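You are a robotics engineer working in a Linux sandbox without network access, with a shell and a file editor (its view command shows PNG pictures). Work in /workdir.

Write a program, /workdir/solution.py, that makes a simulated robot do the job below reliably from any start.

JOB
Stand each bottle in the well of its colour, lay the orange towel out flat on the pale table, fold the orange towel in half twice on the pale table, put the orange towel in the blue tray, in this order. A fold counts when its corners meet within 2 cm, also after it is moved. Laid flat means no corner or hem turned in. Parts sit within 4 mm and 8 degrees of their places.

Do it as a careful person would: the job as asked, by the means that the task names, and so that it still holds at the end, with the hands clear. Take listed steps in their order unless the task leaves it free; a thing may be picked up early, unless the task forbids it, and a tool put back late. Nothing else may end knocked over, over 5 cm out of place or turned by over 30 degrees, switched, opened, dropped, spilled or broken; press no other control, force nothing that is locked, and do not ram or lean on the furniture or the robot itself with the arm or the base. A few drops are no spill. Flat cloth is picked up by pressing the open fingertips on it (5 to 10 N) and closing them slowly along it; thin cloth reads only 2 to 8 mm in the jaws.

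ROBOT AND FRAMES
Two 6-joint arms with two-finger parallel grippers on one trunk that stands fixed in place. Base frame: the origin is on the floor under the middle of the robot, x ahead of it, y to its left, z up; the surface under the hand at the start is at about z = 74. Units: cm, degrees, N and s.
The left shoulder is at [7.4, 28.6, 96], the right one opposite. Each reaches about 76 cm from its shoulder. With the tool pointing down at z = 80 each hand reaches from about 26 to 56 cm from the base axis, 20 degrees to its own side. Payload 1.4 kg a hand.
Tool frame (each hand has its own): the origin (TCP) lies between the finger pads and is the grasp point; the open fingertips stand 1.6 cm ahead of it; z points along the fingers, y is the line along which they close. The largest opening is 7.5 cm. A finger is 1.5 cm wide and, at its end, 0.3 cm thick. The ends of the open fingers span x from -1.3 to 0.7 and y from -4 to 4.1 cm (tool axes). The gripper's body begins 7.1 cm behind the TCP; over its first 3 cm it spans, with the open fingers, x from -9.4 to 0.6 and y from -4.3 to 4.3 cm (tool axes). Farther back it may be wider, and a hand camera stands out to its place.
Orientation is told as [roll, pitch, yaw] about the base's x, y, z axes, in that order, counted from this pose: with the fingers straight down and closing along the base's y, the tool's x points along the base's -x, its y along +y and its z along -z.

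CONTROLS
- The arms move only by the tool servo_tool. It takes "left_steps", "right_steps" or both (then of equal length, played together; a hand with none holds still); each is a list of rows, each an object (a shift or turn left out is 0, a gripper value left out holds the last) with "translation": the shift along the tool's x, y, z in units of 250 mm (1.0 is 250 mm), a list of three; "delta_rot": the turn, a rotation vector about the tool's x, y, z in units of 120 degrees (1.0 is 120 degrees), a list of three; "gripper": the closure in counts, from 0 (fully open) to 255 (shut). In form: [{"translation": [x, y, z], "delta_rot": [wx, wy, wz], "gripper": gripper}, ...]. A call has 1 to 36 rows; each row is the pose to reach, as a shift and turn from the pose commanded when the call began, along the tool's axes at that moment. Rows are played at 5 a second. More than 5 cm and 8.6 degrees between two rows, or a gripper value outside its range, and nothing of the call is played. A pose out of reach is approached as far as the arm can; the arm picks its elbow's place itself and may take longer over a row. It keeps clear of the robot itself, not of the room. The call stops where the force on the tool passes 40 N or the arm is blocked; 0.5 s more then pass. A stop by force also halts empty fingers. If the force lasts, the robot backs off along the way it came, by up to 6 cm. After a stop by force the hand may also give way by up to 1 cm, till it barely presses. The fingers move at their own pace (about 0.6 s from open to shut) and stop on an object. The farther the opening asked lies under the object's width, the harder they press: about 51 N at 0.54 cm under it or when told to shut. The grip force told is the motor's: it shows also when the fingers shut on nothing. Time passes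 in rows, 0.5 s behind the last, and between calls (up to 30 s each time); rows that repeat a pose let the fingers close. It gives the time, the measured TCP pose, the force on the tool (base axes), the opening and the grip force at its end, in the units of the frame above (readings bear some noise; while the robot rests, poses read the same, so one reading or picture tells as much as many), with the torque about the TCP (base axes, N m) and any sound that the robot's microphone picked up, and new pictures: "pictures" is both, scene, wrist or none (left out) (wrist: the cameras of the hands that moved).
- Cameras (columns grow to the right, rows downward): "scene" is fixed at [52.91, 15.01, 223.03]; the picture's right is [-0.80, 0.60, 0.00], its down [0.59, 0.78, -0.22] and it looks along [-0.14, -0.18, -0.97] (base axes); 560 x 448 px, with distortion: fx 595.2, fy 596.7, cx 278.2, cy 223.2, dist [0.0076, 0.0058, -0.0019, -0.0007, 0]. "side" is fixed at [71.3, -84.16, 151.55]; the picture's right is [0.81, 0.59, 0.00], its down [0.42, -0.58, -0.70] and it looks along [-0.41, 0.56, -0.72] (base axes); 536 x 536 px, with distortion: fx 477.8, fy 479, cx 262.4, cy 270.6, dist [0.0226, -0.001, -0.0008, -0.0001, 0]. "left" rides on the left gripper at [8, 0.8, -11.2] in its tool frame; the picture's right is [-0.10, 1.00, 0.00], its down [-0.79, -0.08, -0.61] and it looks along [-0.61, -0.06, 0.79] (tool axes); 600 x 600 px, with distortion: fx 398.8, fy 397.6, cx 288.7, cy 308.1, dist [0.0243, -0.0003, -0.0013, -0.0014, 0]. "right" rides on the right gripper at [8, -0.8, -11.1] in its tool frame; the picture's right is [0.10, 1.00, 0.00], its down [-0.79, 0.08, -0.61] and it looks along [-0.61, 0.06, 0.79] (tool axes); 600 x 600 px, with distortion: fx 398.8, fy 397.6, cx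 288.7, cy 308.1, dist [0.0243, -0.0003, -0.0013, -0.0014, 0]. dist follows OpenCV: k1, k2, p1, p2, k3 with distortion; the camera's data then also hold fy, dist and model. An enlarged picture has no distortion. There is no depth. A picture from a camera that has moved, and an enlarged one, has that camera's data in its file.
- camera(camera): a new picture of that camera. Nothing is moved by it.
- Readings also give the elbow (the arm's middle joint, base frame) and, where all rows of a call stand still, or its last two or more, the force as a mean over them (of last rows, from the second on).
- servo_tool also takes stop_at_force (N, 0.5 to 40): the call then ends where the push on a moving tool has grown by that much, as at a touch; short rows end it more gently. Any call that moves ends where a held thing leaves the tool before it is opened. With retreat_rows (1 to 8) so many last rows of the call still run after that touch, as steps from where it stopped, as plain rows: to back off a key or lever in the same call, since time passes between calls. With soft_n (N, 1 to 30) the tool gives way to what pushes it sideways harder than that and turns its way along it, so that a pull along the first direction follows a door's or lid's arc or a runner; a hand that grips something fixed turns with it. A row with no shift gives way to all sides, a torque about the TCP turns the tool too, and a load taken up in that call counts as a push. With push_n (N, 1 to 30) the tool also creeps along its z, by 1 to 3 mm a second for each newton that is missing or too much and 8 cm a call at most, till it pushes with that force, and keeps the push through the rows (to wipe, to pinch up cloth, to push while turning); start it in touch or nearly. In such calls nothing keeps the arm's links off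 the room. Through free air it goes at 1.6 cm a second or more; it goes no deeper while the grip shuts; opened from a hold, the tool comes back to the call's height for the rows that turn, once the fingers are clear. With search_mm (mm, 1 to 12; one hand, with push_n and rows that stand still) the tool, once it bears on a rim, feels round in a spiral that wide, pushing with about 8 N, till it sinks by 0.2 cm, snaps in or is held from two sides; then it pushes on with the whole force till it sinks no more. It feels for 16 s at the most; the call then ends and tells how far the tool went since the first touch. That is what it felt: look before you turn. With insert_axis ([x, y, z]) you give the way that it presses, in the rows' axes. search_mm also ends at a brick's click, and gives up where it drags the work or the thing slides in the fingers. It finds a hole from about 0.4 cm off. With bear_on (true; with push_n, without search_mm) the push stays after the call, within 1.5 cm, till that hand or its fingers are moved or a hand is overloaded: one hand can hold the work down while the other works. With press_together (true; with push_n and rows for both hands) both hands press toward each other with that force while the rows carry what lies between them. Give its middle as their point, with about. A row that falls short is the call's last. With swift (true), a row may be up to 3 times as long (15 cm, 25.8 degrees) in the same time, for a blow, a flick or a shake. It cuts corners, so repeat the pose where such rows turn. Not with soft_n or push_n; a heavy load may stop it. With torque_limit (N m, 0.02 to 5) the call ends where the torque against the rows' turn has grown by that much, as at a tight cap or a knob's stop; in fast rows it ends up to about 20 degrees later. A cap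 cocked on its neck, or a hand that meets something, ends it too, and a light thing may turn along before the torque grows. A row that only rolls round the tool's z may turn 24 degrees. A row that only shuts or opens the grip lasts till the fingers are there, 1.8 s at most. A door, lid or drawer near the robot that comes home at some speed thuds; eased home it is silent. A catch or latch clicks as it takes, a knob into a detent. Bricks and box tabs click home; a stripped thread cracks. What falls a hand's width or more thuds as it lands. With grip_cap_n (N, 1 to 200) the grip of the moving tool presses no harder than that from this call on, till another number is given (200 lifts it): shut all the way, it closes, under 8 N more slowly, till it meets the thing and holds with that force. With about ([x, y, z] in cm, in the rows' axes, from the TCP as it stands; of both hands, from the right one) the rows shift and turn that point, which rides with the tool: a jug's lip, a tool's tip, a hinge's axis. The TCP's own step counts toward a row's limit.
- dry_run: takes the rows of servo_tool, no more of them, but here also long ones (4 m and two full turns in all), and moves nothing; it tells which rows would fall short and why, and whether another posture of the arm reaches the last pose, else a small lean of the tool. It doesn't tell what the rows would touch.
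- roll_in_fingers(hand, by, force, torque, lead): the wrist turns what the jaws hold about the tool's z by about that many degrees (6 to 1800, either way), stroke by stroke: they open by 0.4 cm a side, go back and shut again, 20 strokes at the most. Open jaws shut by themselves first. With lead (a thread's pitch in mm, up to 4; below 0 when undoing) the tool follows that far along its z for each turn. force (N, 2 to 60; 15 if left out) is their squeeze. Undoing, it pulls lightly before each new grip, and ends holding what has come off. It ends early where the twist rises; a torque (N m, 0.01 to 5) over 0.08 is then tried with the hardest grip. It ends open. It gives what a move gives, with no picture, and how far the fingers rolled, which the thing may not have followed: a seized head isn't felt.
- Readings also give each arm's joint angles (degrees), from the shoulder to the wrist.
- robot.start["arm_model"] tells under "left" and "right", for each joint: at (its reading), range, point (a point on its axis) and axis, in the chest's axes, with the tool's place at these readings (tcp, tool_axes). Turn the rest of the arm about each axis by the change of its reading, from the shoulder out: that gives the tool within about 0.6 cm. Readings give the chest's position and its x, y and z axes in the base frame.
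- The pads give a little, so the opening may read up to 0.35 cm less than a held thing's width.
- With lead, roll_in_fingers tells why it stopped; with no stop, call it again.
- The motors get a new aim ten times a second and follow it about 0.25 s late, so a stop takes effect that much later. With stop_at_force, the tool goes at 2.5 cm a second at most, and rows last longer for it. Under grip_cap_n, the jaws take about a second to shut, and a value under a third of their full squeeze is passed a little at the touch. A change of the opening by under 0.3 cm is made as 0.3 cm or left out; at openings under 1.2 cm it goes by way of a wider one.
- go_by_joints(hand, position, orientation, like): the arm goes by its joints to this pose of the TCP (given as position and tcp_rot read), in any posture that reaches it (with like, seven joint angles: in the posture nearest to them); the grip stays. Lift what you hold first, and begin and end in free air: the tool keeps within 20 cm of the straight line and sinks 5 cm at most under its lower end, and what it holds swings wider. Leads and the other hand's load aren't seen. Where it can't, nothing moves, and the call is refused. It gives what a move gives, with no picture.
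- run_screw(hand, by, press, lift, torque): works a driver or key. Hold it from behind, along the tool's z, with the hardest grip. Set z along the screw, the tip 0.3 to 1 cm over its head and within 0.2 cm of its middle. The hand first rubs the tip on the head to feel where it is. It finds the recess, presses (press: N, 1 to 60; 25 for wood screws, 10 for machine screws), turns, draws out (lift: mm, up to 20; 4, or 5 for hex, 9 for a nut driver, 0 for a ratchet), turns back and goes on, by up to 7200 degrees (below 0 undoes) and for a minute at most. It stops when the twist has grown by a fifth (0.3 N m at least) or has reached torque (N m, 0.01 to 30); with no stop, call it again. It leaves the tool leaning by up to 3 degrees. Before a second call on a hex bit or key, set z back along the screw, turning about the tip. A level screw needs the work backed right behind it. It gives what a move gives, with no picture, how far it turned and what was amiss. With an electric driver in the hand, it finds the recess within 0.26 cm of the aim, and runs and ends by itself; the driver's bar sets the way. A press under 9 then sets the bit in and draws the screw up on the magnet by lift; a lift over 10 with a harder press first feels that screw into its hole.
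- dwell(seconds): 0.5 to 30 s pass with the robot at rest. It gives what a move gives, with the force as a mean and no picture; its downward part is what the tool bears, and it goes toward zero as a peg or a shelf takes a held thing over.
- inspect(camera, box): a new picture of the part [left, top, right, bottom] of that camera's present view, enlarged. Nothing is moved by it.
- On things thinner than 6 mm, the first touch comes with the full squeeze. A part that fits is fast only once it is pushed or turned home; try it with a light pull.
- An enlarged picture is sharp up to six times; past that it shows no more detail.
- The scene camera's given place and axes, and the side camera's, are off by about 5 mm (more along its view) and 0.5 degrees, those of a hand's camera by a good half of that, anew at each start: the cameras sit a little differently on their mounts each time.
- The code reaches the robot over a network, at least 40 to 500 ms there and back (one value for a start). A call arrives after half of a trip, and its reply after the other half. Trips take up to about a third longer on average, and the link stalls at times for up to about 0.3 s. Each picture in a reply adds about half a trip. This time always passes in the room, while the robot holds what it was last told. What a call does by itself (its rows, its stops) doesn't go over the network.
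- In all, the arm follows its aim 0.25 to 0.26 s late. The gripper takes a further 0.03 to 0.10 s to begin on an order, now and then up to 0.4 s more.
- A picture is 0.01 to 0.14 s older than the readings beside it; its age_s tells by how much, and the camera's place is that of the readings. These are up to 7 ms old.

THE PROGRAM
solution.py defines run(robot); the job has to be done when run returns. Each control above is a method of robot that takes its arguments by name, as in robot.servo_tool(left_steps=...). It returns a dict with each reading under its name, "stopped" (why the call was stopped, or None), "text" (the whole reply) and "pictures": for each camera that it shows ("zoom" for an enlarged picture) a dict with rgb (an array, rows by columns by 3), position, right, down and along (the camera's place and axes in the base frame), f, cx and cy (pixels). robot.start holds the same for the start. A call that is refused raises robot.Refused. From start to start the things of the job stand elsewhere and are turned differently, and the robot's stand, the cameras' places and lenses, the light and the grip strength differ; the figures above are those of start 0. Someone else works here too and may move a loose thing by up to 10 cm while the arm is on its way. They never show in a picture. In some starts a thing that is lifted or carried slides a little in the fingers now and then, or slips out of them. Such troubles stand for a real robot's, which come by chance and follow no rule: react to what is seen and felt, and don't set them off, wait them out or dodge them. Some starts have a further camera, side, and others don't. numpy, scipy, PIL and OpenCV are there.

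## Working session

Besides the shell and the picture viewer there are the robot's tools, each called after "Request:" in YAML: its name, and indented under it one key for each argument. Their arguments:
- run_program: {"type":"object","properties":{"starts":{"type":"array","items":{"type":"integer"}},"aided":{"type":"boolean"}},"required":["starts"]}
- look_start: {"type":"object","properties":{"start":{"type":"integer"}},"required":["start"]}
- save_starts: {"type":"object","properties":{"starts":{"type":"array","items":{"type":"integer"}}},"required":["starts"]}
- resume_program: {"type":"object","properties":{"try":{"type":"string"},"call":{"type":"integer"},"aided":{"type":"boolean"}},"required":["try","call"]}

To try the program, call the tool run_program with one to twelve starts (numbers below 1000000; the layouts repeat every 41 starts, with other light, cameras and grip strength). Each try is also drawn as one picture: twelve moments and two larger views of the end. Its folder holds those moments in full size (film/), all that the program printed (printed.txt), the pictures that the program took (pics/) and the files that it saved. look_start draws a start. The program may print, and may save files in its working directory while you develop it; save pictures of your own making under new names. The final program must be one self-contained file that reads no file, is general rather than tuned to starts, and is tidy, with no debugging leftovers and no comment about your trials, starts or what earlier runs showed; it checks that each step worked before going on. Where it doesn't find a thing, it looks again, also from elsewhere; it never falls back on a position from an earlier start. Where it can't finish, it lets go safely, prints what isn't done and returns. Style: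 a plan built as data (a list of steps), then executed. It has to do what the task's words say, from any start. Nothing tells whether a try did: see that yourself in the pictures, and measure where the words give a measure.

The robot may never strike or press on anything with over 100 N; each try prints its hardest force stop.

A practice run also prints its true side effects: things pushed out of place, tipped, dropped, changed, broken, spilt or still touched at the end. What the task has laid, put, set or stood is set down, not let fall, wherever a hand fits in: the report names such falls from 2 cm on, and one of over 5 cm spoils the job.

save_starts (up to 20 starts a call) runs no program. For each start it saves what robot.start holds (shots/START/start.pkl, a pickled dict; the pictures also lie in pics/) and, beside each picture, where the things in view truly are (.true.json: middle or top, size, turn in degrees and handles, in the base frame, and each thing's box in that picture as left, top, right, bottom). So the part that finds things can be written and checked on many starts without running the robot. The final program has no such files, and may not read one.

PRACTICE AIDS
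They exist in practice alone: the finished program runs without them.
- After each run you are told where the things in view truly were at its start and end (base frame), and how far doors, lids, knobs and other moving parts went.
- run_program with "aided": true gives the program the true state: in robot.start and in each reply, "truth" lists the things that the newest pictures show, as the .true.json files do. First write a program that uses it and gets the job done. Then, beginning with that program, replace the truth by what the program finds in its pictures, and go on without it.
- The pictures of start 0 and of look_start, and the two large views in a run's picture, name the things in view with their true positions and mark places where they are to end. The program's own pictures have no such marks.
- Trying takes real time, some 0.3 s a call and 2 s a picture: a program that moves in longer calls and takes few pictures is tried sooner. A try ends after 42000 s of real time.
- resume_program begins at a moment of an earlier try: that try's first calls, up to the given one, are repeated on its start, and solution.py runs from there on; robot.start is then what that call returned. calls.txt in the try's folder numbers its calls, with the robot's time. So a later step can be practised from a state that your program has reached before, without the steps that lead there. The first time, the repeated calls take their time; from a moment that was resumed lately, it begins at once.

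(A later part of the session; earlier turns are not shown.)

```bash
cd /workdir && cat src/p5_bottles.py
```

```text
# ---------------------------------------------------------------- bottles

BOTTLE_SQUEEZE = 40
PAD = np.array([0.0, 0.0, 0.8])
YAWS = np.arange(0, 360, 15)

# The hand, the tool's pose in the bottle's frame, the jaws' opening and where the bottle goes.
Transfer = namedtuple("Transfer", "hand grip opening place")
Held = namedtuple("Held", "hand colour grip")


def joined(a, b):
    """Pose b, given in the frame of pose a, in the base frame."""
    return Pose(a.p + (a.R @ b.p[..., None])[..., 0], a.R @ b.R)


def inverted(pose):
    return Pose(-pose.p @ pose.R, pose.R.T)


def grip_at(height, R):
    return Pose(height * UP - R @ PAD, R)


def aloft(pose):
    return Pose(at_height(pose.p, TRAVEL_Z + 2.5), pose.R)


def search_table(rig, room):
    """Find the wall and the towel; gives points that take in the bottles and their holder."""
    clear_view(rig, Grid((17, -15), (55, 55), 4).points(), room.obstacles())
    view, points = rig.look(TABLE.corners()), TABLE.points()
    room.wall = room.wall or find_wall(view)

    def where(mask):
        return points[morph(mask_from_above(view, mask, TABLE), cv2.MORPH_OPEN, 2)][::7]

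    room.cloth = where(coloured(view, "orange") & broad_patches(view, "orange"))
    white = (norm(tint(view)) < 0.12) & (view.rgb[..., 1] * view.balance[1] > 100)
    things = where(np.any([coloured(view, colour) for colour in COLOURS] + [white], axis=0)
                   & ~broad_patches(view, "pale blue"))
    things = things[np.all((things[:, :2] > [16, -35]) & (things[:, :2] < 72), axis=1)
                    & (local(room.wall, things)[:, 1] < -0.8) & ~behind_arms(rig, things)]
    if not len(things):
        raise Trouble("the bottles are not in sight")
    return (things[:, None] + circle(5, count=8)).reshape(-1, 3)


def survey_bench(rig, room):
    """Find the holder, the board and the bottles in a scene view."""
    raise_hands(rig, room.obstacles())
    if len(room.bottles) < len(COLOURS):
        extent = search_table(rig, room)
    else:
        extent = np.vstack([bottle.p + circle(11, count=8) for bottle in room.bottles.values()]
                           + [placed(room.holder.pose, rectangle(34, 16))])
    clear_view(rig, extent[extent[:, 0] > 16], room.obstacles())
    view = rig.look(extent)
    room.bottles = {}
    room.holder = find_holder(view)
    room.board = find_board(view, room.holder)
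    for colour in COLOURS:
        if not room.held or colour != room.held.colour:
            with contextlib.suppress(Trouble):
                room.bottles[colour] = find_bottle(view, room, colour)


def reach_cost(rig, hand, poses, obstacles, opening):
    """The cost of coming down to these poses from above."""
    rise = aloft(poses).p - poses.p
    return sum(weight * awkwardness(rig, hand, shifted(poses, share * rise), obstacles, opening)
               for share, weight in ((0, 1), (0.35, 0.2), (1, 0.5)))


def plan_transfer(rig, room, colour, leans, spins, height, places, place_costs=0.0):
    """The cost of the easiest way to take a bottle to one of these places, and that way."""
    obstacles, openings, plans = room.obstacles(but=[colour]), (5.0, 3.8), []
    for hand, lean in itertools.product(HANDS, leans):
        grips = grip_at(height, attitude(spins, lean))
        picks = joined(room.bottles[colour], grips)
        taking = np.array([reach_cost(rig, hand, picks, obstacles, opening) + 5 - opening
                           for opening in openings])
        if np.isinf(taking.min()):
            continue
        ends = joined(places, chosen(grips, 0))
        total = (taking[..., None] + reach_cost(rig, hand, ends, obstacles, 3.9) + place_costs
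                 + (norm(inverse(hand, picks)[:, None] - inverse(hand, ends)) / 200) ** 2)
        wide, k, m = np.unravel_index(total.argmin(), total.shape)
        place = joined(chosen(ends, m), inverted(chosen(grips, k)))
        plans.append((total.min() + ((lean - np.median(leans)) / 25) ** 2 + 2 * (hand == "right"),
                      Transfer(hand, chosen(grips, k), openings[wide], place)))
    return min(plans, key=lambda plan: plan[0], default=(np.inf, None))


def dark(view):
    return morph((view.rgb * view.balance).max(-1) < 75, cv2.MORPH_OPEN, 2)


def see_bottle(view, room, colour):
    """The misfit and the pose of a resting bottle in a hand camera's view."""
    guess = room.bottles[colour]
    region = np.vstack([circle(BOTTLE_RADIUS + 3, z) for z in (-2, BOTTLE_HEIGHT + 2)])
    mask = bottle_mask(view, colour, room.holder, placed(guess, region))
    others = [morph(coloured(view, other), cv2.MORPH_OPEN, 7) for other in COLOURS if other != colour]
    misfit, seen = refit_bottle(view, mask, guess, np.any([dark(view) & ~mask] + others, axis=0))
    dbg("before grip", colour, misfit, seen.p - guess.p); dbg_bottle(view, mask, seen, room)  #dbg
    return misfit, seen


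def holds_bottle(rig, room):
    return bool(room.held) and 2.3 < rig.arms[room.held.hand].opening < 3.2


def fetch_bottle(rig, room, colour, transfer):
    """Pick a bottle up and bring it high over its place."""
    hand, bottle = transfer.hand, room.bottles[colour]
    make_way(rig, opposite(hand), room.obstacles())
    pick = joined(bottle, transfer.grip)
    approach(rig, {hand: aloft(pick)}, room.obstacles(), opening=transfer.opening)
    if not rig.arms[hand].camera.shows(local(aloft(pick), placed(bottle, BOTTLE)), 25).all():
        rig.go(hand, shifted(pick, (5.5 if stands(bottle) else 3.5) * UP))
    misfit, seen = see_bottle(rig.hand_view(hand), room, colour)
    pick = joined(seen, transfer.grip)
    gap = clearance(hand, pick, room.obstacles(but=[colour]), transfer.opening)
    if misfit > 0.6 or norm(seen.p - bottle.p) > 3 or min(gap + 0.5, rig.arms[hand].slack(pick)) < 0:
        raise Trouble(f"the {colour} bottle is not where it was")
    descend(rig, hand, pick, 0.3)
    rig.set_jaws([hand], 0.0, rest=2, grip_cap_n=BOTTLE_SQUEEZE)
    if rig.arms[hand].opening > 2.9:
        rig.call("dwell", seconds=0.7)
    room.held = Held(hand, colour, joined(inverted(seen), rig.arms[hand].pose))
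    if not holds_bottle(rig, room):
        raise Trouble(f"the {hand} hand missed the {colour} bottle")
    del room.bottles[colour]
    rig.go(hand, shifted(pick, 1.5 * UP), aloft(pick))
    approach(rig, {hand: aloft(joined(transfer.place, transfer.grip))}, room.obstacles())


def held_pose(rig, room):
    if not holds_bottle(rig, room):
        raise Trouble(f"the {room.held.colour} bottle has left the {room.held.hand} hand")
    return joined(rig.arms[room.held.hand].pose, inverted(room.held.grip))


def lower_bottle(rig, room, place, up):
    """Lower the held bottle to the level of a place or to a touch; gives how far it stays above."""
    hand, arm = room.held.hand, rig.arms[room.held.hand]
    above = (held_pose(rig, room).p - place.p) @ up
    for level in np.linspace(above, -0.1, 2 + int(max(above, 0) / 1.6))[1:]:
        stopped = rig.move({hand: [shifted(arm.aim, (level - above) * up)]}, speed=3, loaded=True)
        above = (held_pose(rig, room).p - place.p) @ up
        dbg("lowered", level, local(place, held_pose(rig, room).p))  #dbg
        if above > level + (0.25 if arm.force[2] > 7 else 0.45):
            if not stopped:
                rig.move({hand: [shifted(arm.aim, (above - level - 0.1) * up)]}, loaded=True)
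            break
    return above


def release_bottle(rig, room, place):
    hand, room.bottles[room.held.colour] = room.held.hand, place
    rig.set_jaws([hand], 3.9, grip_cap_n=200, loaded=True)
    room.held = None
    rig.move({hand: [shifted(rig.arms[hand].aim, z * UP) for z in (1.5, 4.5)]})
    raise_hands(rig, room.obstacles(), [hand])


def set_bottle_down(rig, room, place):
    descend(rig, room.held.hand, shifted(joined(place, room.held.grip), 1.2 * UP), 0.5)
    lower_bottle(rig, room, place, UP)
    release_bottle(rig, room, place)


def sight_well(rig, room):
    """Fit the holder in the hand's camera, from where the hand and its load do not hide the well."""
    hand, colour, _ = room.held
    view, start = rig.hand_view(hand), rig.arms[hand].aim
    shifts = combinations(*[(0, -3, 3, -6, 6, -9, 9)] * 2, (0, 5)).T
    ring = placed(room.over_well(colour, 0), circle(RING_RADIUS))
    load = np.vstack([placed(held_pose(rig, room), BOTTLE), rig.arms[hand].tip])
    rows = view.pixel(ring - shifts[:, None])[..., 1]
    seen = (view.shows(ring - shifts[:, None], 10) & (rows < view.pixel(load)[:, 1].min())).mean(1)
    if seen[0] < 0.6:
        poses = Pose(start.p + shifts, np.tile(start.R, (len(shifts), 1, 1)))
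        cost = awkwardness(rig, hand, poses, room.obstacles(), 3.0) + norm(shifts) - 40 * seen
        rig.go(hand, chosen(poses, cost.argmin()))
        view = rig.hand_view(hand)
        rig.go(hand, start)
    room.holder = fit_holder(view, room.holder)


def insert_bottle(rig, room, colour):
    """Take a standing bottle to its well, and see that it stands there."""
    over_well = partial(room.over_well, colour)
    cost, transfer = plan_transfer(rig, room, colour, range(-50, 51, 10), YAWS, 4.4,
                                   stacked([over_well(-WELL_DEPTH, yaw) for yaw in YAWS]))
    if np.isinf(cost):
        raise Trouble(f"no grip takes the {colour} bottle to its well")
    hand, arm = transfer.hand, rig.arms[transfer.hand]
    facing = bearing(transfer.place.R[:, 0] @ room.holder.pose.R)
    dbg("INSERT", colour, cost, hand, transfer.grip.R[:, 2], transfer.opening)  #dbg
    fetch_bottle(rig, room, colour, transfer)
    sight_well(rig, room)
    descend(rig, hand, joined(over_well(1.2, facing), room.held.grip), 0.5)
    with contextlib.suppress(Trouble):
        room.holder = fit_holder(rig.hand_view(hand), room.holder)
    rig.settle(hand, joined(over_well(0.6, facing), room.held.grip), 0.1)
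    dbg("aligned", local(over_well(0), held_pose(rig, room).p))  #dbg
    seat, up = over_well(-WELL_DEPTH), room.holder.pose.R[:, 2]
    if lower_bottle(rig, room, seat, up) > 0.8:
        rig.move({hand: [arm.aim]}, rest=2, push_n=6, search_mm=6,
                 insert_axis=(-up @ arm.aim.R).tolist())
        dbg("SEARCHED", local(over_well(0), held_pose(rig, room).p))  #dbg
    if local(seat, held_pose(rig, room).p)[2] > 1.6:
        raise Trouble(f"the {colour} bottle does not go into its well")
    release_bottle(rig, room, seat)
    if not shows_seated(rig.hand_view(hand), room, colour):
        survey_bench(rig, room)


def free_places(room, colour, near, upright):
    """Poses in which a bottle can be put down with room around it, and a cost for each."""
    radius = BOTTLE_RADIUS if upright else BOTTLE_HEIGHT / 2
    spots = Grid((23, -6), (52, 56), 3).points().reshape(-1, 3)
    grounds = room.ground(spots[:, None] + circle(radius + 1.2, count=12))
    spots = at_height(spots, grounds[:, 0])
    gap = np.min([box_distance(box, spots + 2 * UP) for box in room.obstacles(but=[colour, "board"])]
                 + [room.off_towel(spots)], axis=0)
    cost = 4 * np.clip(1 - (gap - radius) / 7, 0, 1) ** 2 + (norm(spots - near) / 40) ** 2
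    fit = (np.ptp(grounds, axis=1) == 0) & (gap > radius + 1.5)
    spot, yaw = combinations(np.flatnonzero(fit), YAWS[::2]).astype(int)
    if upright:
        return Pose(spots[spot], turn_by(yaw[:, None] * UP)), cost[spot]
    return lying_pose(spots[spot], yaw), cost[spot]


def park_bottle(rig, room):
    """Put the held bottle down on a free place."""
    (hand, colour, grip), now = room.held, held_pose(rig, room)
    places, costs = free_places(room, colour, now.p, stands(now))
    costs += reach_cost(rig, hand, joined(places, grip), room.obstacles(), 3.9)
    if np.isinf(costs.min()):
        raise Trouble(f"there is no place to put the {colour} bottle down")
    place = chosen(places, costs.argmin())
    approach(rig, {hand: aloft(joined(place, grip))}, room.obstacles())
    set_bottle_down(rig, room, place)


def part_bottles(rig, room, colour):
    """Open the fingers in the groove between a lying bottle and its neighbour."""
    middles = {name: placed(bottle, 3 * UP) for name, bottle in room.bottles.items()
               if not stands(bottle)}
    pair = sorted(middles, key=lambda name: norm(middles[name] - middles[colour]))[:2]
    groove = np.mean([middles[name] for name in pair], axis=0) + 1.05 * UP
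    flip, lean = combinations((0, 180), range(-40, 41, 10))
    poses = tip_pose(groove, attitude(bearing(room.bottles[colour].R[:, 2]) + flip, lean))
    costs = {hand: awkwardness(rig, hand, poses, room.obstacles(but=pair), 3.0) + (lean / 25) ** 2
             for hand in HANDS}
    hand = min(HANDS, key=lambda name: costs[name].min())
    if not 2 < norm(middles[pair[0]] - middles[pair[-1]]) < 4.8 or np.isinf(costs[hand].min()):
        raise Trouble(f"the {colour} bottle lies where no hand can take it")
    pose = chosen(poses, costs[hand].argmin())
    make_way(rig, opposite(hand), room.obstacles())
    approach(rig, {hand: aloft(pose)}, room.obstacles(), opening=0.0)
    descend(rig, hand, shifted(pose, 1.2 * UP), 0.2)
    pose = shifted(rig.arms[hand].aim, -1.2 * UP)
    rig.go(hand, pose, opening=[0, 0, 1.3, 1.7, 2.1, 2.5, 2.9], loaded=True)
    rig.hand_view(hand)  #dbg
    rig.go(hand, aloft(pose))
    survey_bench(rig, room)


def plan_righting(rig, room, colour):
    """How to stand a lying bottle on a free place, or else lay it where that can be done."""
    def best(leans, height, places, costs):
        few = np.argsort(costs)[:900]
        return min((plan_transfer(rig, room, colour, sign * leans, [spin], height,
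                                  chosen(places, few), costs[few])
                    for sign, spin in ((1, 0), (-1, 180))), key=lambda plan: plan[0])

    near = room.bottles[colour].p
    cost, transfer = best(np.arange(36, 61, 6), 4.4, *free_places(room, colour, near, True))
    if cost < 12:
        return cost, transfer
    places, costs = free_places(room, colour, near, False)
    later = np.min([reach_cost(rig, hand, joined(places, grip_at(4.4, R)),
                               room.obstacles(but=[colour]), 5.0) + (hand == "right")
                    for hand in HANDS for R in (attitude(0, 54), attitude(180, -48))], axis=0)
    return best(np.arange(60, 121, 15), 3.0, places, costs + 2 * later)


def seat_bottle(rig, room, colour):
    """Stand a bottle in its well, by way of other places if it lies."""
    for _ in range(4):
        if colour not in room.bottles:
            raise Trouble(f"the {colour} bottle is not in sight")
        if stands(room.bottles[colour]):
            insert_bottle(rig, room, colour)
            return
        cost, transfer = plan_righting(rig, room, colour)
        if np.isinf(cost):
            dbg("PART", colour)  #dbg
            part_bottles(rig, room, colour)
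        else:
            dbg("STAND", colour, cost, transfer.hand, transfer.grip.R[:, 2], transfer.opening, transfer.place.p, stands(transfer.place))  #dbg
            fetch_bottle(rig, room, colour, transfer)
            set_bottle_down(rig, room, transfer.place)


def bottle_order(room):
    """A well by the wall first, then standing bottles, then those with the fewest neighbours."""
    def rank(colour):
        bottle = room.bottles.get(colour)
        if not bottle:
            return 9
        if local(room.wall, room.over_well(colour, 0).p)[1] > -7.5:
            return -1
        return 0 if stands(bottle) else sum(norm(other.p - bottle.p) < 4.5
                                            for other in room.bottles.values())

    return sorted(COLOURS, key=rank)
```

```bash
cd /workdir && cat src/p4_see.py src/p3_calibrate.py
```

```text
# ---------------------------------------------------------------- seeing rigid things

COLOURS = ("red", "purple", "yellow", "blue", "green")
# Hue, its tolerance and the least saturation, on logarithmic colour ratios.
HUES = {"red": (8, 20, 0.55), "purple": (-55, 25, 0.33), "yellow": (85, 13, 0.6),
        "blue": (-138, 26, 0.25), "green": (135, 22, 0.55), "orange": (49, 19, 0.52),
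        "pale blue": (-157, 14, 0.22)}
TABLE = Grid((12, -85), (88, 64), 0.25)
BENCH = Grid((13, -12), (64, 64), 0.125)
DIRECTIONS = circle(1, count=36)[:, :2].T

BOTTLE_RADIUS, BOTTLE_HEIGHT = 1.45, 8.0
BOTTLE = np.vstack([circle(1.3), circle(1.42, 0.15), circle(1.42, 5.8), circle(0.83, 7.95)])
HOLDER_SIZE, BOARD_SIZE, TRAY_SIZE = np.array([[24.4, 5.6, 2.8], [26, 19, 0.9], [33, 24, 3.5]])
BOARD_Z = TABLE_Z + BOARD_SIZE[2]
WELLS = np.outer(np.arange(-2, 3), [4.8, 0, 0])
RING_RADIUS, WELL_DEPTH = 1.91, 2.3
TRAY = np.vstack([corner + circle(2.2, z) for corner in rectangle(*TRAY_SIZE[:2] - 4.4)
                  for z in (2.0, TRAY_SIZE[2])])

# The pose of the holder's top face, and the place on it of each colour's well.
Holder = namedtuple("Holder", "pose wells")


def tint(view):
    return -np.diff(np.log(blurred(view.rgb, 0.7) * view.balance + 8), axis=-1) - [0.04, 0.08]


def coloured(view, colour):
    hue, tolerance, least = HUES[colour]
    tints = tint(view)
    return (abs(wrapped(bearing(tints) - hue)) < tolerance) & (norm(tints) > least)


def mask_from_above(view, mask, grid, z=TABLE_Z):
    return view.from_above(mask.astype(np.float32), grid, z) > 0.5


def broad_patches(view, colour):
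    """Where a scene view shows more of a colour than a bottle has, with a margin."""
    broad = morph(mask_from_above(view, coloured(view, colour), TABLE), cv2.MORPH_ERODE, 9)
    return sample(morph(broad, cv2.MORPH_DILATE, 18), TABLE.pixel(view.table_points())) > 0.5


def wooden(view):
    tints = tint(view)
    return ((abs(bearing(tints) - 65) < 25) & (abs(norm(tints) - 0.33) < 0.2)
            & (view.rgb[..., 1] * view.balance[1] > 55))


def moved(pose, change):
    """A pose that is shifted along the base's axes and turned about its own."""
    return Pose(pose.p + change[:3], pose.R @ turn_by(change[3:]))


def fit_outline(view, mask, shape, guess, spread, hidden=None):
    """The misfit and the pose at which a convex shape has the outline of the mask.

    spread tells how far each of the pose's six values may be from the guess.
    """
    outline = cv2.convexHull(np.argwhere(mask)[:, ::-1])[:, 0]
    seen = outline @ DIRECTIONS
    unseen = view.rgb.max(-1) == 0 if hidden is None else hidden | (view.rgb.max(-1) == 0)
    unseen[[0, -1]] = unseen[:, [0, -1]] = True
    cut_off = sample(morph(unseen, cv2.MORPH_DILATE, 3), outline[seen.argmax(0)]) > 0
    scale = norm(guess.p - view.pose.p) / view.K[0, 0]

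    def misses(values):
        points = placed(moved(guess, values * spread), shape)
        over = (view.pixel(points) @ DIRECTIONS).max(0) - seen.max(0) - 0.3
        return np.where(cut_off, np.minimum(over, 0), over)

    values = least_squares(lambda v: np.r_[misses(v) / 1.5, v], np.zeros(6), loss="soft_l1",
                           max_nfev=25).x
    return scale * np.sqrt(np.mean(misses(values) ** 2)), moved(guess, values * spread)


def ring_masks(view, grid, z):
    """For each colour, its thin traces on a grid."""
    masks = [mask_from_above(view, coloured(view, colour), grid, z) for colour in COLOURS]
    radius = round(0.45 / grid.step)
    return [mask & ~morph(morph(mask, cv2.MORPH_ERODE, radius), cv2.MORPH_DILATE, radius + 2)
            for mask in masks]


def find_holder(view):
    top = BOARD_Z + HOLDER_SIZE[2]
    off_ring = abs(norm(Grid.around([0, 0], 2.7, BENCH.step).points(0)) - RING_RADIUS)
    kernel = (off_ring < 0.25) / np.sum(off_ring < 0.25)
    rings = np.stack([cv2.filter2D(mask.astype(np.float32), -1, kernel)
                      for mask in ring_masks(view, BENCH, top)], -1)
    best = rings.max(-1)
    middles = BENCH.point(np.c_[np.unravel_index(np.argsort(-best, None)[:400], best.shape)], top)
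    rows = middles[:, None, None] + WELLS @ turn_by(-np.arange(180)[:, None] * UP)
    scores = sample(best, BENCH.pixel(rows).reshape(len(middles), -1, 2)).reshape(-1, 5).sum(-1)
    if scores.max() < 1.0:
        raise Trouble("the bottle holder is not in sight")
    row = rows.reshape(-1, 5, 3)[scores.argmax()]
    order = linear_sum_assignment(-sample(rings, BENCH.pixel(row)))[1]
    wells = {COLOURS[k]: well for k, well in zip(order, WELLS)}
    return fit_holder(view, Holder(frame(row[2], bearing(row[4] - row[0])), wells))


def fit_holder(view, holder):
    """The holder where this view shows its rings, which must be near where they are expected."""
    grid = Grid.around(holder.pose.p, 13.5, 0.06)
    spread = np.array([0.7, 0.7, 0.25, 1.0, 2.0, 2.0])
    traces = [grid.point(np.argwhere(mask)[::3], holder.pose.p[2])
              for mask in ring_masks(view, grid, holder.pose.p[2])]
    wells = np.repeat([holder.wells[colour] for colour in COLOURS], list(map(len, traces)), axis=0)
    rays = np.vstack(traces) - view.pose.p

    def off_ring(values):
        pose = moved(holder.pose, values * spread)
        eye, slopes = local(pose, view.pose.p), rays @ pose.R
        return norm(eye - slopes * eye[2] / slopes[:, 2:] - wells) - RING_RADIUS

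    values = np.zeros(6)
    for band in (1.2, 0.6, 0.35):
        near = abs(off_ring(values)) < band
        if near.sum() < 250:
            raise Trouble("the bottle holder is not where it was")
        weights = near * 40 / norm(rays)
        values = least_squares(lambda v: np.r_[weights * off_ring(v), v], values).x
    if near.sum() < 0.75 * np.sum(abs(off_ring(values)) < 0.8):
        raise Trouble("the bottle holder is not where it was")
    dbg("holder fit", near.sum(), np.sum(abs(off_ring(values)) < 0.8), off_ring(values)[near].std(), values * spread)  #dbg
    return holder._replace(pose=moved(holder.pose, values * spread))


def bottle_mask(view, colour, holder, region, barred=False):
    """What a view shows of a bottle within the hull of some points, without its well's ring."""
    mask = coloured(view, colour) & (hull_mask(view.rgb.shape, view.pixel(region)) > barred)
    well = holder.wells[colour]
    scale = view.K[0, 0] / norm(placed(holder.pose, well) - view.pose.p)
    marks = np.vstack([well + circle(2.7), well + rectangle(4, 5.6) - 2.5 * UP])
    mask &= (~hull_mask(mask.shape, view.pixel(placed(holder.pose, marks)))
             | morph(mask, cv2.MORPH_OPEN, int(np.ceil(0.33 * scale))))
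    scale = view.K[0, 0] / norm(np.mean(region, axis=0) - view.pose.p)
    parts = patches(mask, 0.25 * scale ** 2)
    if not parts or parts[0].sum() < 2 * scale ** 2:
        raise Trouble(f"the {colour} bottle is not in sight")
    apart = cv2.distanceTransform((~parts[0]).astype(np.uint8), cv2.DIST_L2, 3) / scale
    return np.any([part for part in parts if apart[part].min() < 2.9], axis=0)


def lying_pose(spot, facing):
    return Pose(spot + BOTTLE_RADIUS * UP - BOTTLE_HEIGHT / 2 * heading(facing),
                turn_by(np.multiply.outer(facing, UP)) @ turn("y", 90))


def stands(bottle):
    return bottle.R[2, 2] > 0.7


def refit_bottle(view, mask, guess, hidden=None):
    """Fit a resting bottle, which can only be shifted and turned on what bears it."""
    spread = np.array([3, 3, 0, 0 if stands(guess) else 30, 0, 0])
    return fit_outline(view, mask, BOTTLE, guess, spread, hidden)


def shows_seated(view, room, colour):
    top = placed(room.over_well(colour, -WELL_DEPTH), np.vstack([circle(1, 6.1), circle(0.6, 7.5)]))
    return sample(coloured(view, colour), view.pixel(top)).mean() > 0.7


def find_bottle(view, room, colour):
    """The pose of a bottle: its origin is the middle of its bottom, and z points to its cap."""
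    if shows_seated(view, room, colour):
        return room.over_well(colour, -WELL_DEPTH)
    region = placed(room.wall, rectangle(90, 100) + [0, -50.1, 2])
    mask = bottle_mask(view, colour, room.holder, region, broad_patches(view, "pale blue"))
    middle = np.argwhere(mask).mean(0)[::-1]
    foot = view.point(middle, BOARD_Z + 3.8)
    trace = view.point(np.argwhere(mask)[:, ::-1], TABLE_Z + BOTTLE_RADIUS)
    along = bearing(np.linalg.eigh(np.cov(trace.T))[1][:, 2])
    foot, spot = (at_height(point, room.ground(point)) for point in (foot, trace.mean(0)))
    guesses = [frame(foot, 0), lying_pose(spot, along), lying_pose(spot, along + 180)]
    others = np.any([coloured(view, other) for other in COLOURS if other != colour], axis=0)
    fits = [refit_bottle(view, mask, guess, others) for guess in guesses]
    pose = min(fits, key=lambda fit: fit[0])[1]
    level = room.ground(placed(pose, 3 * UP)) + BOTTLE_RADIUS * (not stands(pose))
    misfit, pose = refit_bottle(view, mask, Pose(at_height(pose.p, level), pose.R), others)
    dbg("bottle", colour, [round(fit[0], 2) for fit in fits], pose.p, pose.R[:, 2])  #dbg
    if misfit > 0.65:
        raise Trouble(f"the {colour} bottle cannot be made out")
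    return pose


def find_board(view, holder):
    """The pose of the board under the holder, from its four faint edges."""
    grid = Grid.around(holder.pose.p, 38, 0.2)
    bare = morph(mask_from_above(view, wooden(view), grid, BOARD_Z), cv2.MORPH_ERODE, 3)
    shades = np.dstack([np.log(view.rgb.mean(2) + 8), 3 * tint(view)]).astype(np.float32)
    shades = blurred(view.from_above(shades, grid, BOARD_Z), 1.0)
    slopes = [bare[..., None] * np.clip(np.gradient(shades, axis=k), -0.03, 0.03) for k in (0, 1)]
    cells = np.round(BOARD_SIZE[:2] / grid.step).astype(int)
    offsets = grid.points(0) - at_height(holder.pose.p, 0)
    candidates = []
    for yaw in np.arange(0, 180, 2):
        R = turn("z", yaw)
        pixels = grid.pixel(holder.pose.p + offsets @ R.T)
        score = -9.0 * (norm(offsets) > 20)
        for k, window in enumerate([(cells[1], 1), (1, cells[0])]):
            across = sample(R[0, k] * slopes[0] + R[1, k] * slopes[1], pixels)
            edge = np.sqrt(norm(cv2.blur(across, window)))
            score += np.roll(edge, cells[k] // 2, k) + np.roll(edge, -cells[k] // 2, k)
        middle = holder.pose.p + R @ offsets.reshape(-1, 3)[score.argmax()]
        candidates.append((score.max(), Pose(at_height(middle, TABLE_Z), R)))
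    return max(candidates, key=lambda candidate: candidate[0])[1]


def find_wall(view):
    """A frame at the table's left end, where a wall stands; its y points into the wall."""
    wood = morph(mask_from_above(view, wooden(view), TABLE), cv2.MORPH_OPEN, 3)
    top = (patches(wood) or [wood])[0]
    rows = np.arange(30, 200, 5)
    ends = TABLE.point(np.c_[rows, top.shape[1] - top[rows, ::-1].argmax(1)])
    lines = [frame(end, facing) for end in ends for facing in range(-4, 5)]

    def support(line):
        beyond = local(line, ends)[:, 1]
        return np.sum(abs(beyond) < 0.3) - 2 * np.sum(beyond > 1)

    return max(lines, key=support)


def find_tray(view, hidden):
    region = hull_mask(view.rgb.shape, view.pixel(TABLE.corners()))
    scale = view.K[0, 0] / (view.pose.p[2] - TABLE_Z)
    parts = patches(morph(coloured(view, "pale blue") & region, cv2.MORPH_OPEN, 2), 12 * scale ** 2)
    if not parts or parts[0].sum() < 80 * scale ** 2:
        raise Trouble("the blue tray is not in sight")
    # An arm or the towel may cut the tray's picture in pieces.
    middles = [np.argwhere(part).mean(0) / scale for part in parts]
    mask = np.any([part for part, at in zip(parts, middles) if norm(at - middles[0]) < 32], axis=0)
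    trace = view.point(np.argwhere(mask)[:, ::-1], TABLE_Z + TRAY_SIZE[2])
    middle, _, yaw = cv2.minAreaRect(trace[:, :2].astype(np.float32))
    misfit, pose = min((fit_outline(view, mask, TRAY, frame(at_height(middle, TABLE_Z), facing),
                                    np.array([20, 20, 0, 0, 0, 60]), hidden | coloured(view, "orange"))
                        for facing in (0, yaw, yaw + 90)), key=lambda fit: fit[0])
    dbg("tray", misfit, pose.p, bearing(pose.R[:, 0]))  #dbg
    if misfit > 0.8:
        raise Trouble("the blue tray cannot be made out")
    return frame(pose.p, (bearing(pose.R[:, 0]) + 90) % 180 - 90)


def slab(pose, size, rounding=0.0):
    return Box(shifted(pose, size[2] / 2 * UP), size / 2 - rounding, rounding)


class Room:
    """Where the rigid things were last seen."""

    def __init__(self):
        self.wall = self.board = self.tray = self.holder = self.held = self.towel = None
        self.tray_shift, self.misses, self.laid, self.packet_facing = 0.0, 0, None, 0.0
        self.bottles = {}
        self.cloth = np.zeros((0, 3))

    def off_towel(self, points):
        return np.min(norm(points[:, None] - self.cloth), axis=1, initial=99)

    def ground(self, point):
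        on_board = np.all(abs(local(self.board, point))[..., :2] < BOARD_SIZE[:2] / 2 + 0.7, -1)
        return np.where(on_board, BOARD_Z, TABLE_Z)

    def over_well(self, colour, height, facing=0):
        pose, wells = self.holder
        return Pose(placed(pose, wells[colour] + height * UP), pose.R @ turn("z", facing))

    def seated(self, colour):
        bottle = self.bottles.get(colour)
        return bool(bottle and norm(bottle.p - self.over_well(colour, -WELL_DEPTH).p) < 0.7)

    def obstacles(self, but=()):
        boxes = {colour: Box(Pose(placed(bottle, 4 * UP), bottle.R), 2.8 * UP, BOTTLE_RADIUS)
                 for colour, bottle in self.bottles.items()}
        if self.wall:
            boxes["wall"] = slab(shifted(self.wall, [0, 5, -10]), np.array([200, 10, 200]))
        if self.holder:
            boxes["holder"] = slab(shifted(self.holder.pose, -HOLDER_SIZE[2] * UP), HOLDER_SIZE)
        if self.board:
            boxes["board"] = slab(self.board, BOARD_SIZE)
        if self.tray:
            boxes["tray"] = slab(self.tray, TRAY_SIZE, 0.5)
        return [box for name, box in boxes.items() if name not in but]


# ---------------------------------------------------------------- calibration

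GRAIN_GRID = Grid((16, -45), (88, 55), 0.125)
WOOD = np.array([170.0, 140.0, 98.0])
# Reach from the shoulder, swing toward the middle, height, lean and spin of the hands.
CALIBRATION_STATIONS = [(29, 30, 94, -5, 55), (41, 20, 91, -6, 45), (57, 15, 95, 35, -10),
                        (42, 18, 92, 15, -65), (31, 15, 96, 10, -20)]


def wood_grain(view, reach=300.0):
    """The bare table in a view from above: its grain, where that shows, and its colour."""
    flat = view.from_above(view.rgb, GRAIN_GRID).astype(np.float32)
    soft = blurred(flat, 1.5) + 1
    red, yellow = np.log(soft[..., 0] / soft[..., 1]), np.log(soft[..., 1] / soft[..., 2])
    bare = (soft[..., 1] > 25) & (red > 0.03) & (red < 0.5) & (yellow > 0.12) & (yellow < 0.85)
    bare &= hull_mask(bare.shape, GRAIN_GRID.pixel(view.pose.p + circle(reach)))
    if bare.sum() < 100:
        return 0 * red, bare, None
    bare &= (abs(red - np.median(red[bare])) < 0.1) & (abs(yellow - np.median(yellow[bare])) < 0.2)
    colour = np.median(soft[bare], axis=0)
    bare = morph(bare, cv2.MORPH_ERODE, 3)

    def mean(image, sigma):
        return blurred(image * bare, sigma) / (blurred(bare, sigma) + 1e-4)

    light = np.log(flat.mean(2) + 5)
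    grain = mean(light, 0.9) - mean(light, 3)
    return bare * grain / np.sqrt(mean(grain ** 2, 5) + 1e-5), bare, colour


def match_grain(chart, view, search):
    """Pairs of table points: where the view puts a patch of grain, and where the chart has it."""
    half = 20
    grain, bare, _ = wood_grain(view, 1.5 * (view.pose.p[2] - TABLE_Z))
    usable = cv2.blur((bare & (chart != 0)).astype(np.float32), (2 * half + 1,) * 2) > 0.75
    wide = half + search
    pairs = []
    for i, j in itertools.product(*(range(wide, n - wide, 24) for n in chart.shape)):
        if not usable[i, j]:
            continue
        score = cv2.matchTemplate(chart[i - wide:i + wide + 1, j - wide:j + wide + 1],
                                  grain[i - half:i + half + 1, j - half:j + half + 1],
                                  cv2.TM_CCOEFF_NORMED)
        a, b = np.unravel_index(score.argmax(), score.shape)
        if score[a, b] > 0.4 and min(a, b) > 0 and max(a, b) < 2 * search:
            fine = [0.5 * (s[0] - s[2]) / (s[0] - 2 * s[1] + s[2] - 1e-9)
                    for s in (score[a - 1:a + 2, b], score[a, b - 1:b + 2])]
            pairs.append([(i, j), (i + a - search + fine[0], j + b - search + fine[1])])
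    return GRAIN_GRID.point(np.reshape(pairs, (-1, 2, 2)))


def locate_camera(chart, view):
    """The pose at which a hand camera's view fits the chart of the grain, or None."""
    view = View(view.rgb, view.K, view.pose)
    for search, tolerance, share in ((40, 0.3, 0.0), (10, 0.15, 0.3), (4, 0.15, 0.55)):
        pairs = match_grain(chart, view, search)
        if len(pairs) < 10:
            return None
        H, agree = cv2.findHomography(pairs[:, 0, :2], pairs[:, 1, :2], cv2.RANSAC, tolerance)
        if H is None or agree.sum() < max(8 + 20 * share, share * len(pairs)):
            return None
        pairs = pairs[agree[:, 0] > 0]

        def misfit(change):
            rays = (pairs[:, 0] - view.pose.p) @ turn_by(change[3:]).T
            eye = view.pose.p + change[:3]
            miss = eye + rays * (TABLE_Z - eye[2]) / rays[:, 2:] - pairs[:, 1]
            return np.r_[miss[:, :2].ravel() / 0.04, change / [1, 1, 1, 3, 3, 3]]

        change = least_squares(misfit, np.zeros(6), loss="soft_l1").x
        view.pose = Pose(view.pose.p + change[:3], turn_by(change[3:]) @ view.pose.R)
    return view.pose


def recharted(pose, change):
    """A pose after the chart is shifted, turned and scaled (in per cent) on the table."""
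    middle, R = np.array([45.0, 0.0, TABLE_Z]), turn("z", change[2])
    return Pose(middle + (pose.p - middle) @ R.T * (1 + change[3] / 100) + at_height(change, 0),
                R @ pose.R)


def fit_errors(rig, sightings):
    """Set the arms' errors from (read tool pose, seen camera pose) pairs; gives the chart's."""
    known = {hand: [stacked(poses) for poses in zip(*pairs)]
             for hand, pairs in sightings.items() if pairs}

    def misfit(values):
        terms = [values[:4] / [1.8, 1.8, 1.3, 0.6]]
        for (hand, arm), errors in zip(rig.arms.items(), values[4:].reshape(2, -1)):
            terms.append((errors - USUAL_ERRORS) / ERROR_SPREAD)
            if hand in known:
                model = arm.camera_pose(known[hand][0], errors)
                seen = recharted(known[hand][1], values[:4])
                miss = np.c_[(seen.p - model.p) / 0.1,
                             turn_vector(seen.R @ model.R.transpose(0, 2, 1)) / 0.22]
                terms.append((miss / (1 + (norm(miss)[:, None] / 6) ** 2) ** 0.3).ravel())
        return np.concatenate(terms)

    values = np.concatenate([np.zeros(4)] + [arm.errors for arm in rig.arms.values()])
    values = least_squares(misfit, values, max_nfev=15).x
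    for arm, errors in zip(rig.arms.values(), values[4:].reshape(2, -1)):
        arm.errors = errors
    dbg("calibration", [len(s) for s in sightings.values()], values[:4], "cost", np.sum(misfit(values) ** 2))  #dbg
    return values[:4]


def chart_table(rig):
    """The grain of the table as the scene camera sees it."""
    tiles = [wood_grain(rig.look_around(np.array([x, y, TABLE_Z]), 24))
             for x, y in itertools.product((38, 66), (-15, 22))]
    colours = [colour for _, _, colour in tiles if colour is not None]
    if not colours:
        raise Trouble("the table is not in the picture")
    rig.balance["scene"] = WOOD / np.mean(colours, axis=0)
    cover = np.maximum(sum(bare.astype(int) for _, bare, _ in tiles), 1)
    return (sum(grain for grain, _, _ in tiles) / cover).astype(np.float32)


def calibrate(rig):
    """Find how the arms and the cameras truly lie, and the cameras' colour casts."""
    rig.travel({hand: [Pose(np.clip(arm.aim.p, [0, -30, 96], [60, 30, 130]), arm.aim.R)]
                for hand, arm in rig.arms.items()})
    clear_view(rig, Grid((26, -30), (70, 35), 6).points(), [])
    chart = chart_table(rig)
    sightings, colours = {hand: [] for hand in HANDS}, {hand: [] for hand in HANDS}
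    change = np.zeros(4)
    for visit, (reach, swing, z, lean, spin) in enumerate(2 * CALIBRATION_STATIONS):
        again = visit >= len(CALIBRATION_STATIONS)
        if again and min(map(len, sightings.values())) >= 4:
            break
        rig.travel({hand: [Pose(at_height(shoulder(hand) + (reach + 2 * again)
                                          * heading(-side * swing), z),
                                attitude(-side * swing, lean) @ turn("z", -side * spin))]
                    for hand, side in HANDS.items()}, opening=0.0, rest=1)
        for hand, arm in rig.arms.items():
            view = rig.hand_view(hand)
            view.pose = recharted(view.pose, -change)
            seen = locate_camera(chart, view)
            if seen is not None and norm(turn_vector(seen.R @ view.pose.R.T)) < 12:
                sightings[hand].append((arm.read, seen))
                colours[hand].append(wood_grain(view, 45)[2])
        change = fit_errors(rig, sightings)
    if min(map(len, sightings.values())) < 2:
        raise Trouble("the hand cameras could not be matched to the scene camera")
    rig.scene.pose = recharted(rig.scene.pose, change)
    for hand in HANDS:
        rig.balance[hand] = WOOD / np.median(colours[hand], axis=0)
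```

```bash
cd /workdir && sed -n 288,300p src/p8_towel.py && cat dev/ed.py dev/k.sh dev/g.py && nproc && free -g
```

```text
    return find_towel(view, partial(behind_arms, rig), height)


def draw_out(rig, room, lane, yaws, span):
    """Set the hanging towel's free end down far away, and draw the rest back to the robot."""
    over, obstacles = partial(station, yaws, lane), room.obstacles()
    reach = next(ahead for ahead in np.arange(52, 0, -0.5) if all(
        norm((placed(lane, [ahead, side * span / 2, 0]) - shoulder(hand))[:2]) < HIGH_REACH
        for hand, side in HANDS.items()))
    carry(rig, [over(26, 47, span, 0, 60), over(reach, 45.5, span, 0, 60)], obstacles, speed=16, rest=4)
    carry(rig, [over(reach - back, height, span, 0, 60) for back, height in ((0, 43.3), (3, 41.3), (7, 38.5))],
          obstacles, speed=6)
    carry(rig, [over(reach - 19, 27, span, -10, 45), over(max(reach - 30, 11), 16, span, -20, 30),
import re
def sub(f,a,b):
    p='/workdir/src/'+f+'.py';s=open(p).read();assert s.count(a)==1,(f,a,s.count(a));open(p,'w').write(s.replace(a,b))
def fn(f,name,new):
    p='/workdir/src/'+f+'.py';s=open(p).read();m=re.search(r'^def %s\(.*?\n\n\n'%name,s,re.S|re.M);assert m,name
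    open(p,'w').write(s[:m.start()]+(new.strip('\n')+'\n\n\n' if new else '')+s[m.end():])
#!/bin/bash
# k.sh RUNNO: steps and towel states
for d in /workdir/runs/$1*; do echo "== $(basename $d)"; grep -A1 -E 'TOWEL' $d/log.txt | grep TRUE > /tmp/_t; grep -E 'STEP|TROUBLE|TOWEL|tray moved' -n $d/log.txt > /tmp/_a; grep -n -A1 TOWEL $d/log.txt | grep TRUE | sed -E 's/^([0-9]+)-.* top/\1:        top/' >> /tmp/_a; sort -n /tmp/_a | cut -d: -f2- | sed -E 's/np.float64//g; s/ +/ /g; s/\[ /[/g' | awk '/^ top/{printf "%s",$0;next}{printf "\n%s",$0}' | cut -c1-230; echo; grep -A8 Traceback $d/printed.txt; done
#!/usr/bin/env python3
# g.py RUNPREFIX: true corners, relative to the lowest, in the frame of the towel's own sides (a = out over the hems, b = out over the fold-2 open side)
import sys,os,glob;sys.path.insert(0,'/workdir/dev');os.chdir('/tmp')
from v import *
from sol import *
def row(t):
    c=np.array(t['own_corners']);o=np.array(t['corners']);m=np.array(t['centre'])
    if not 0.2<t['lies_open']<0.6: return
    e=np.roll(o,-1,0)-o;e[:,2]=0
    ang=np.degrees(np.angle(np.sum(np.exp(4j*np.radians(bearing(e))))))/4
    dirs=heading(ang+90*np.arange(4));mid=c.mean(0)-m;mid[2]=0
    a=dirs[(dirs@mid).argmax()];b=np.cross(UP,a)
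    f=lambda p,q:'(%5.1f %5.1f z%4.1f)'%((p-q)@a,(p-q)@b,p[2]-q[2])
    if t['lies_open']>0.4:
        P=sorted([sorted([c[0],c[3]],key=lambda p:p[2]),sorted([c[1],c[2]],key=lambda p:p[2])],key=lambda p:-p[0]@b)
        return 'half L '+f(P[0][1],P[0][0])+' R '+f(P[1][1],P[1][0])
    k=c[:,2].argmin();order=[k,3-k,(3-k)^1,k^1]
    d=lambda i,j:norm((c[order[i]]-c[order[j]])[:2])
    return 'quart '+' '.join(f(c[i],c[k]) for i in order[1:])+'  pairs 12 %.1f 34 %.1f 23 %.1f 14 %.1f | 13 %.1f 24 %.1f'%(d(0,1),d(2,3),d(1,2),d(0,3),d(0,2),d(1,3))
for d in sorted(glob.glob('/workdir/runs/'+sys.argv[1]+'*')):
    r=os.path.basename(d);print(r);last=None
    if not os.path.exists(d+'/views.pkl'): continue
    for v in views(r):
        t=v.truth.get('orange towel')
        if t and v.name=='scene' and min(v.openings.values())>3:
            s=row(t)
            if s and s!=last: print('  ',v.n,s)
            last=s
2
               total        used        free      shared  buff/cache   available
Mem:               3           0           3           0           0           3
Swap:              0           0           0
```

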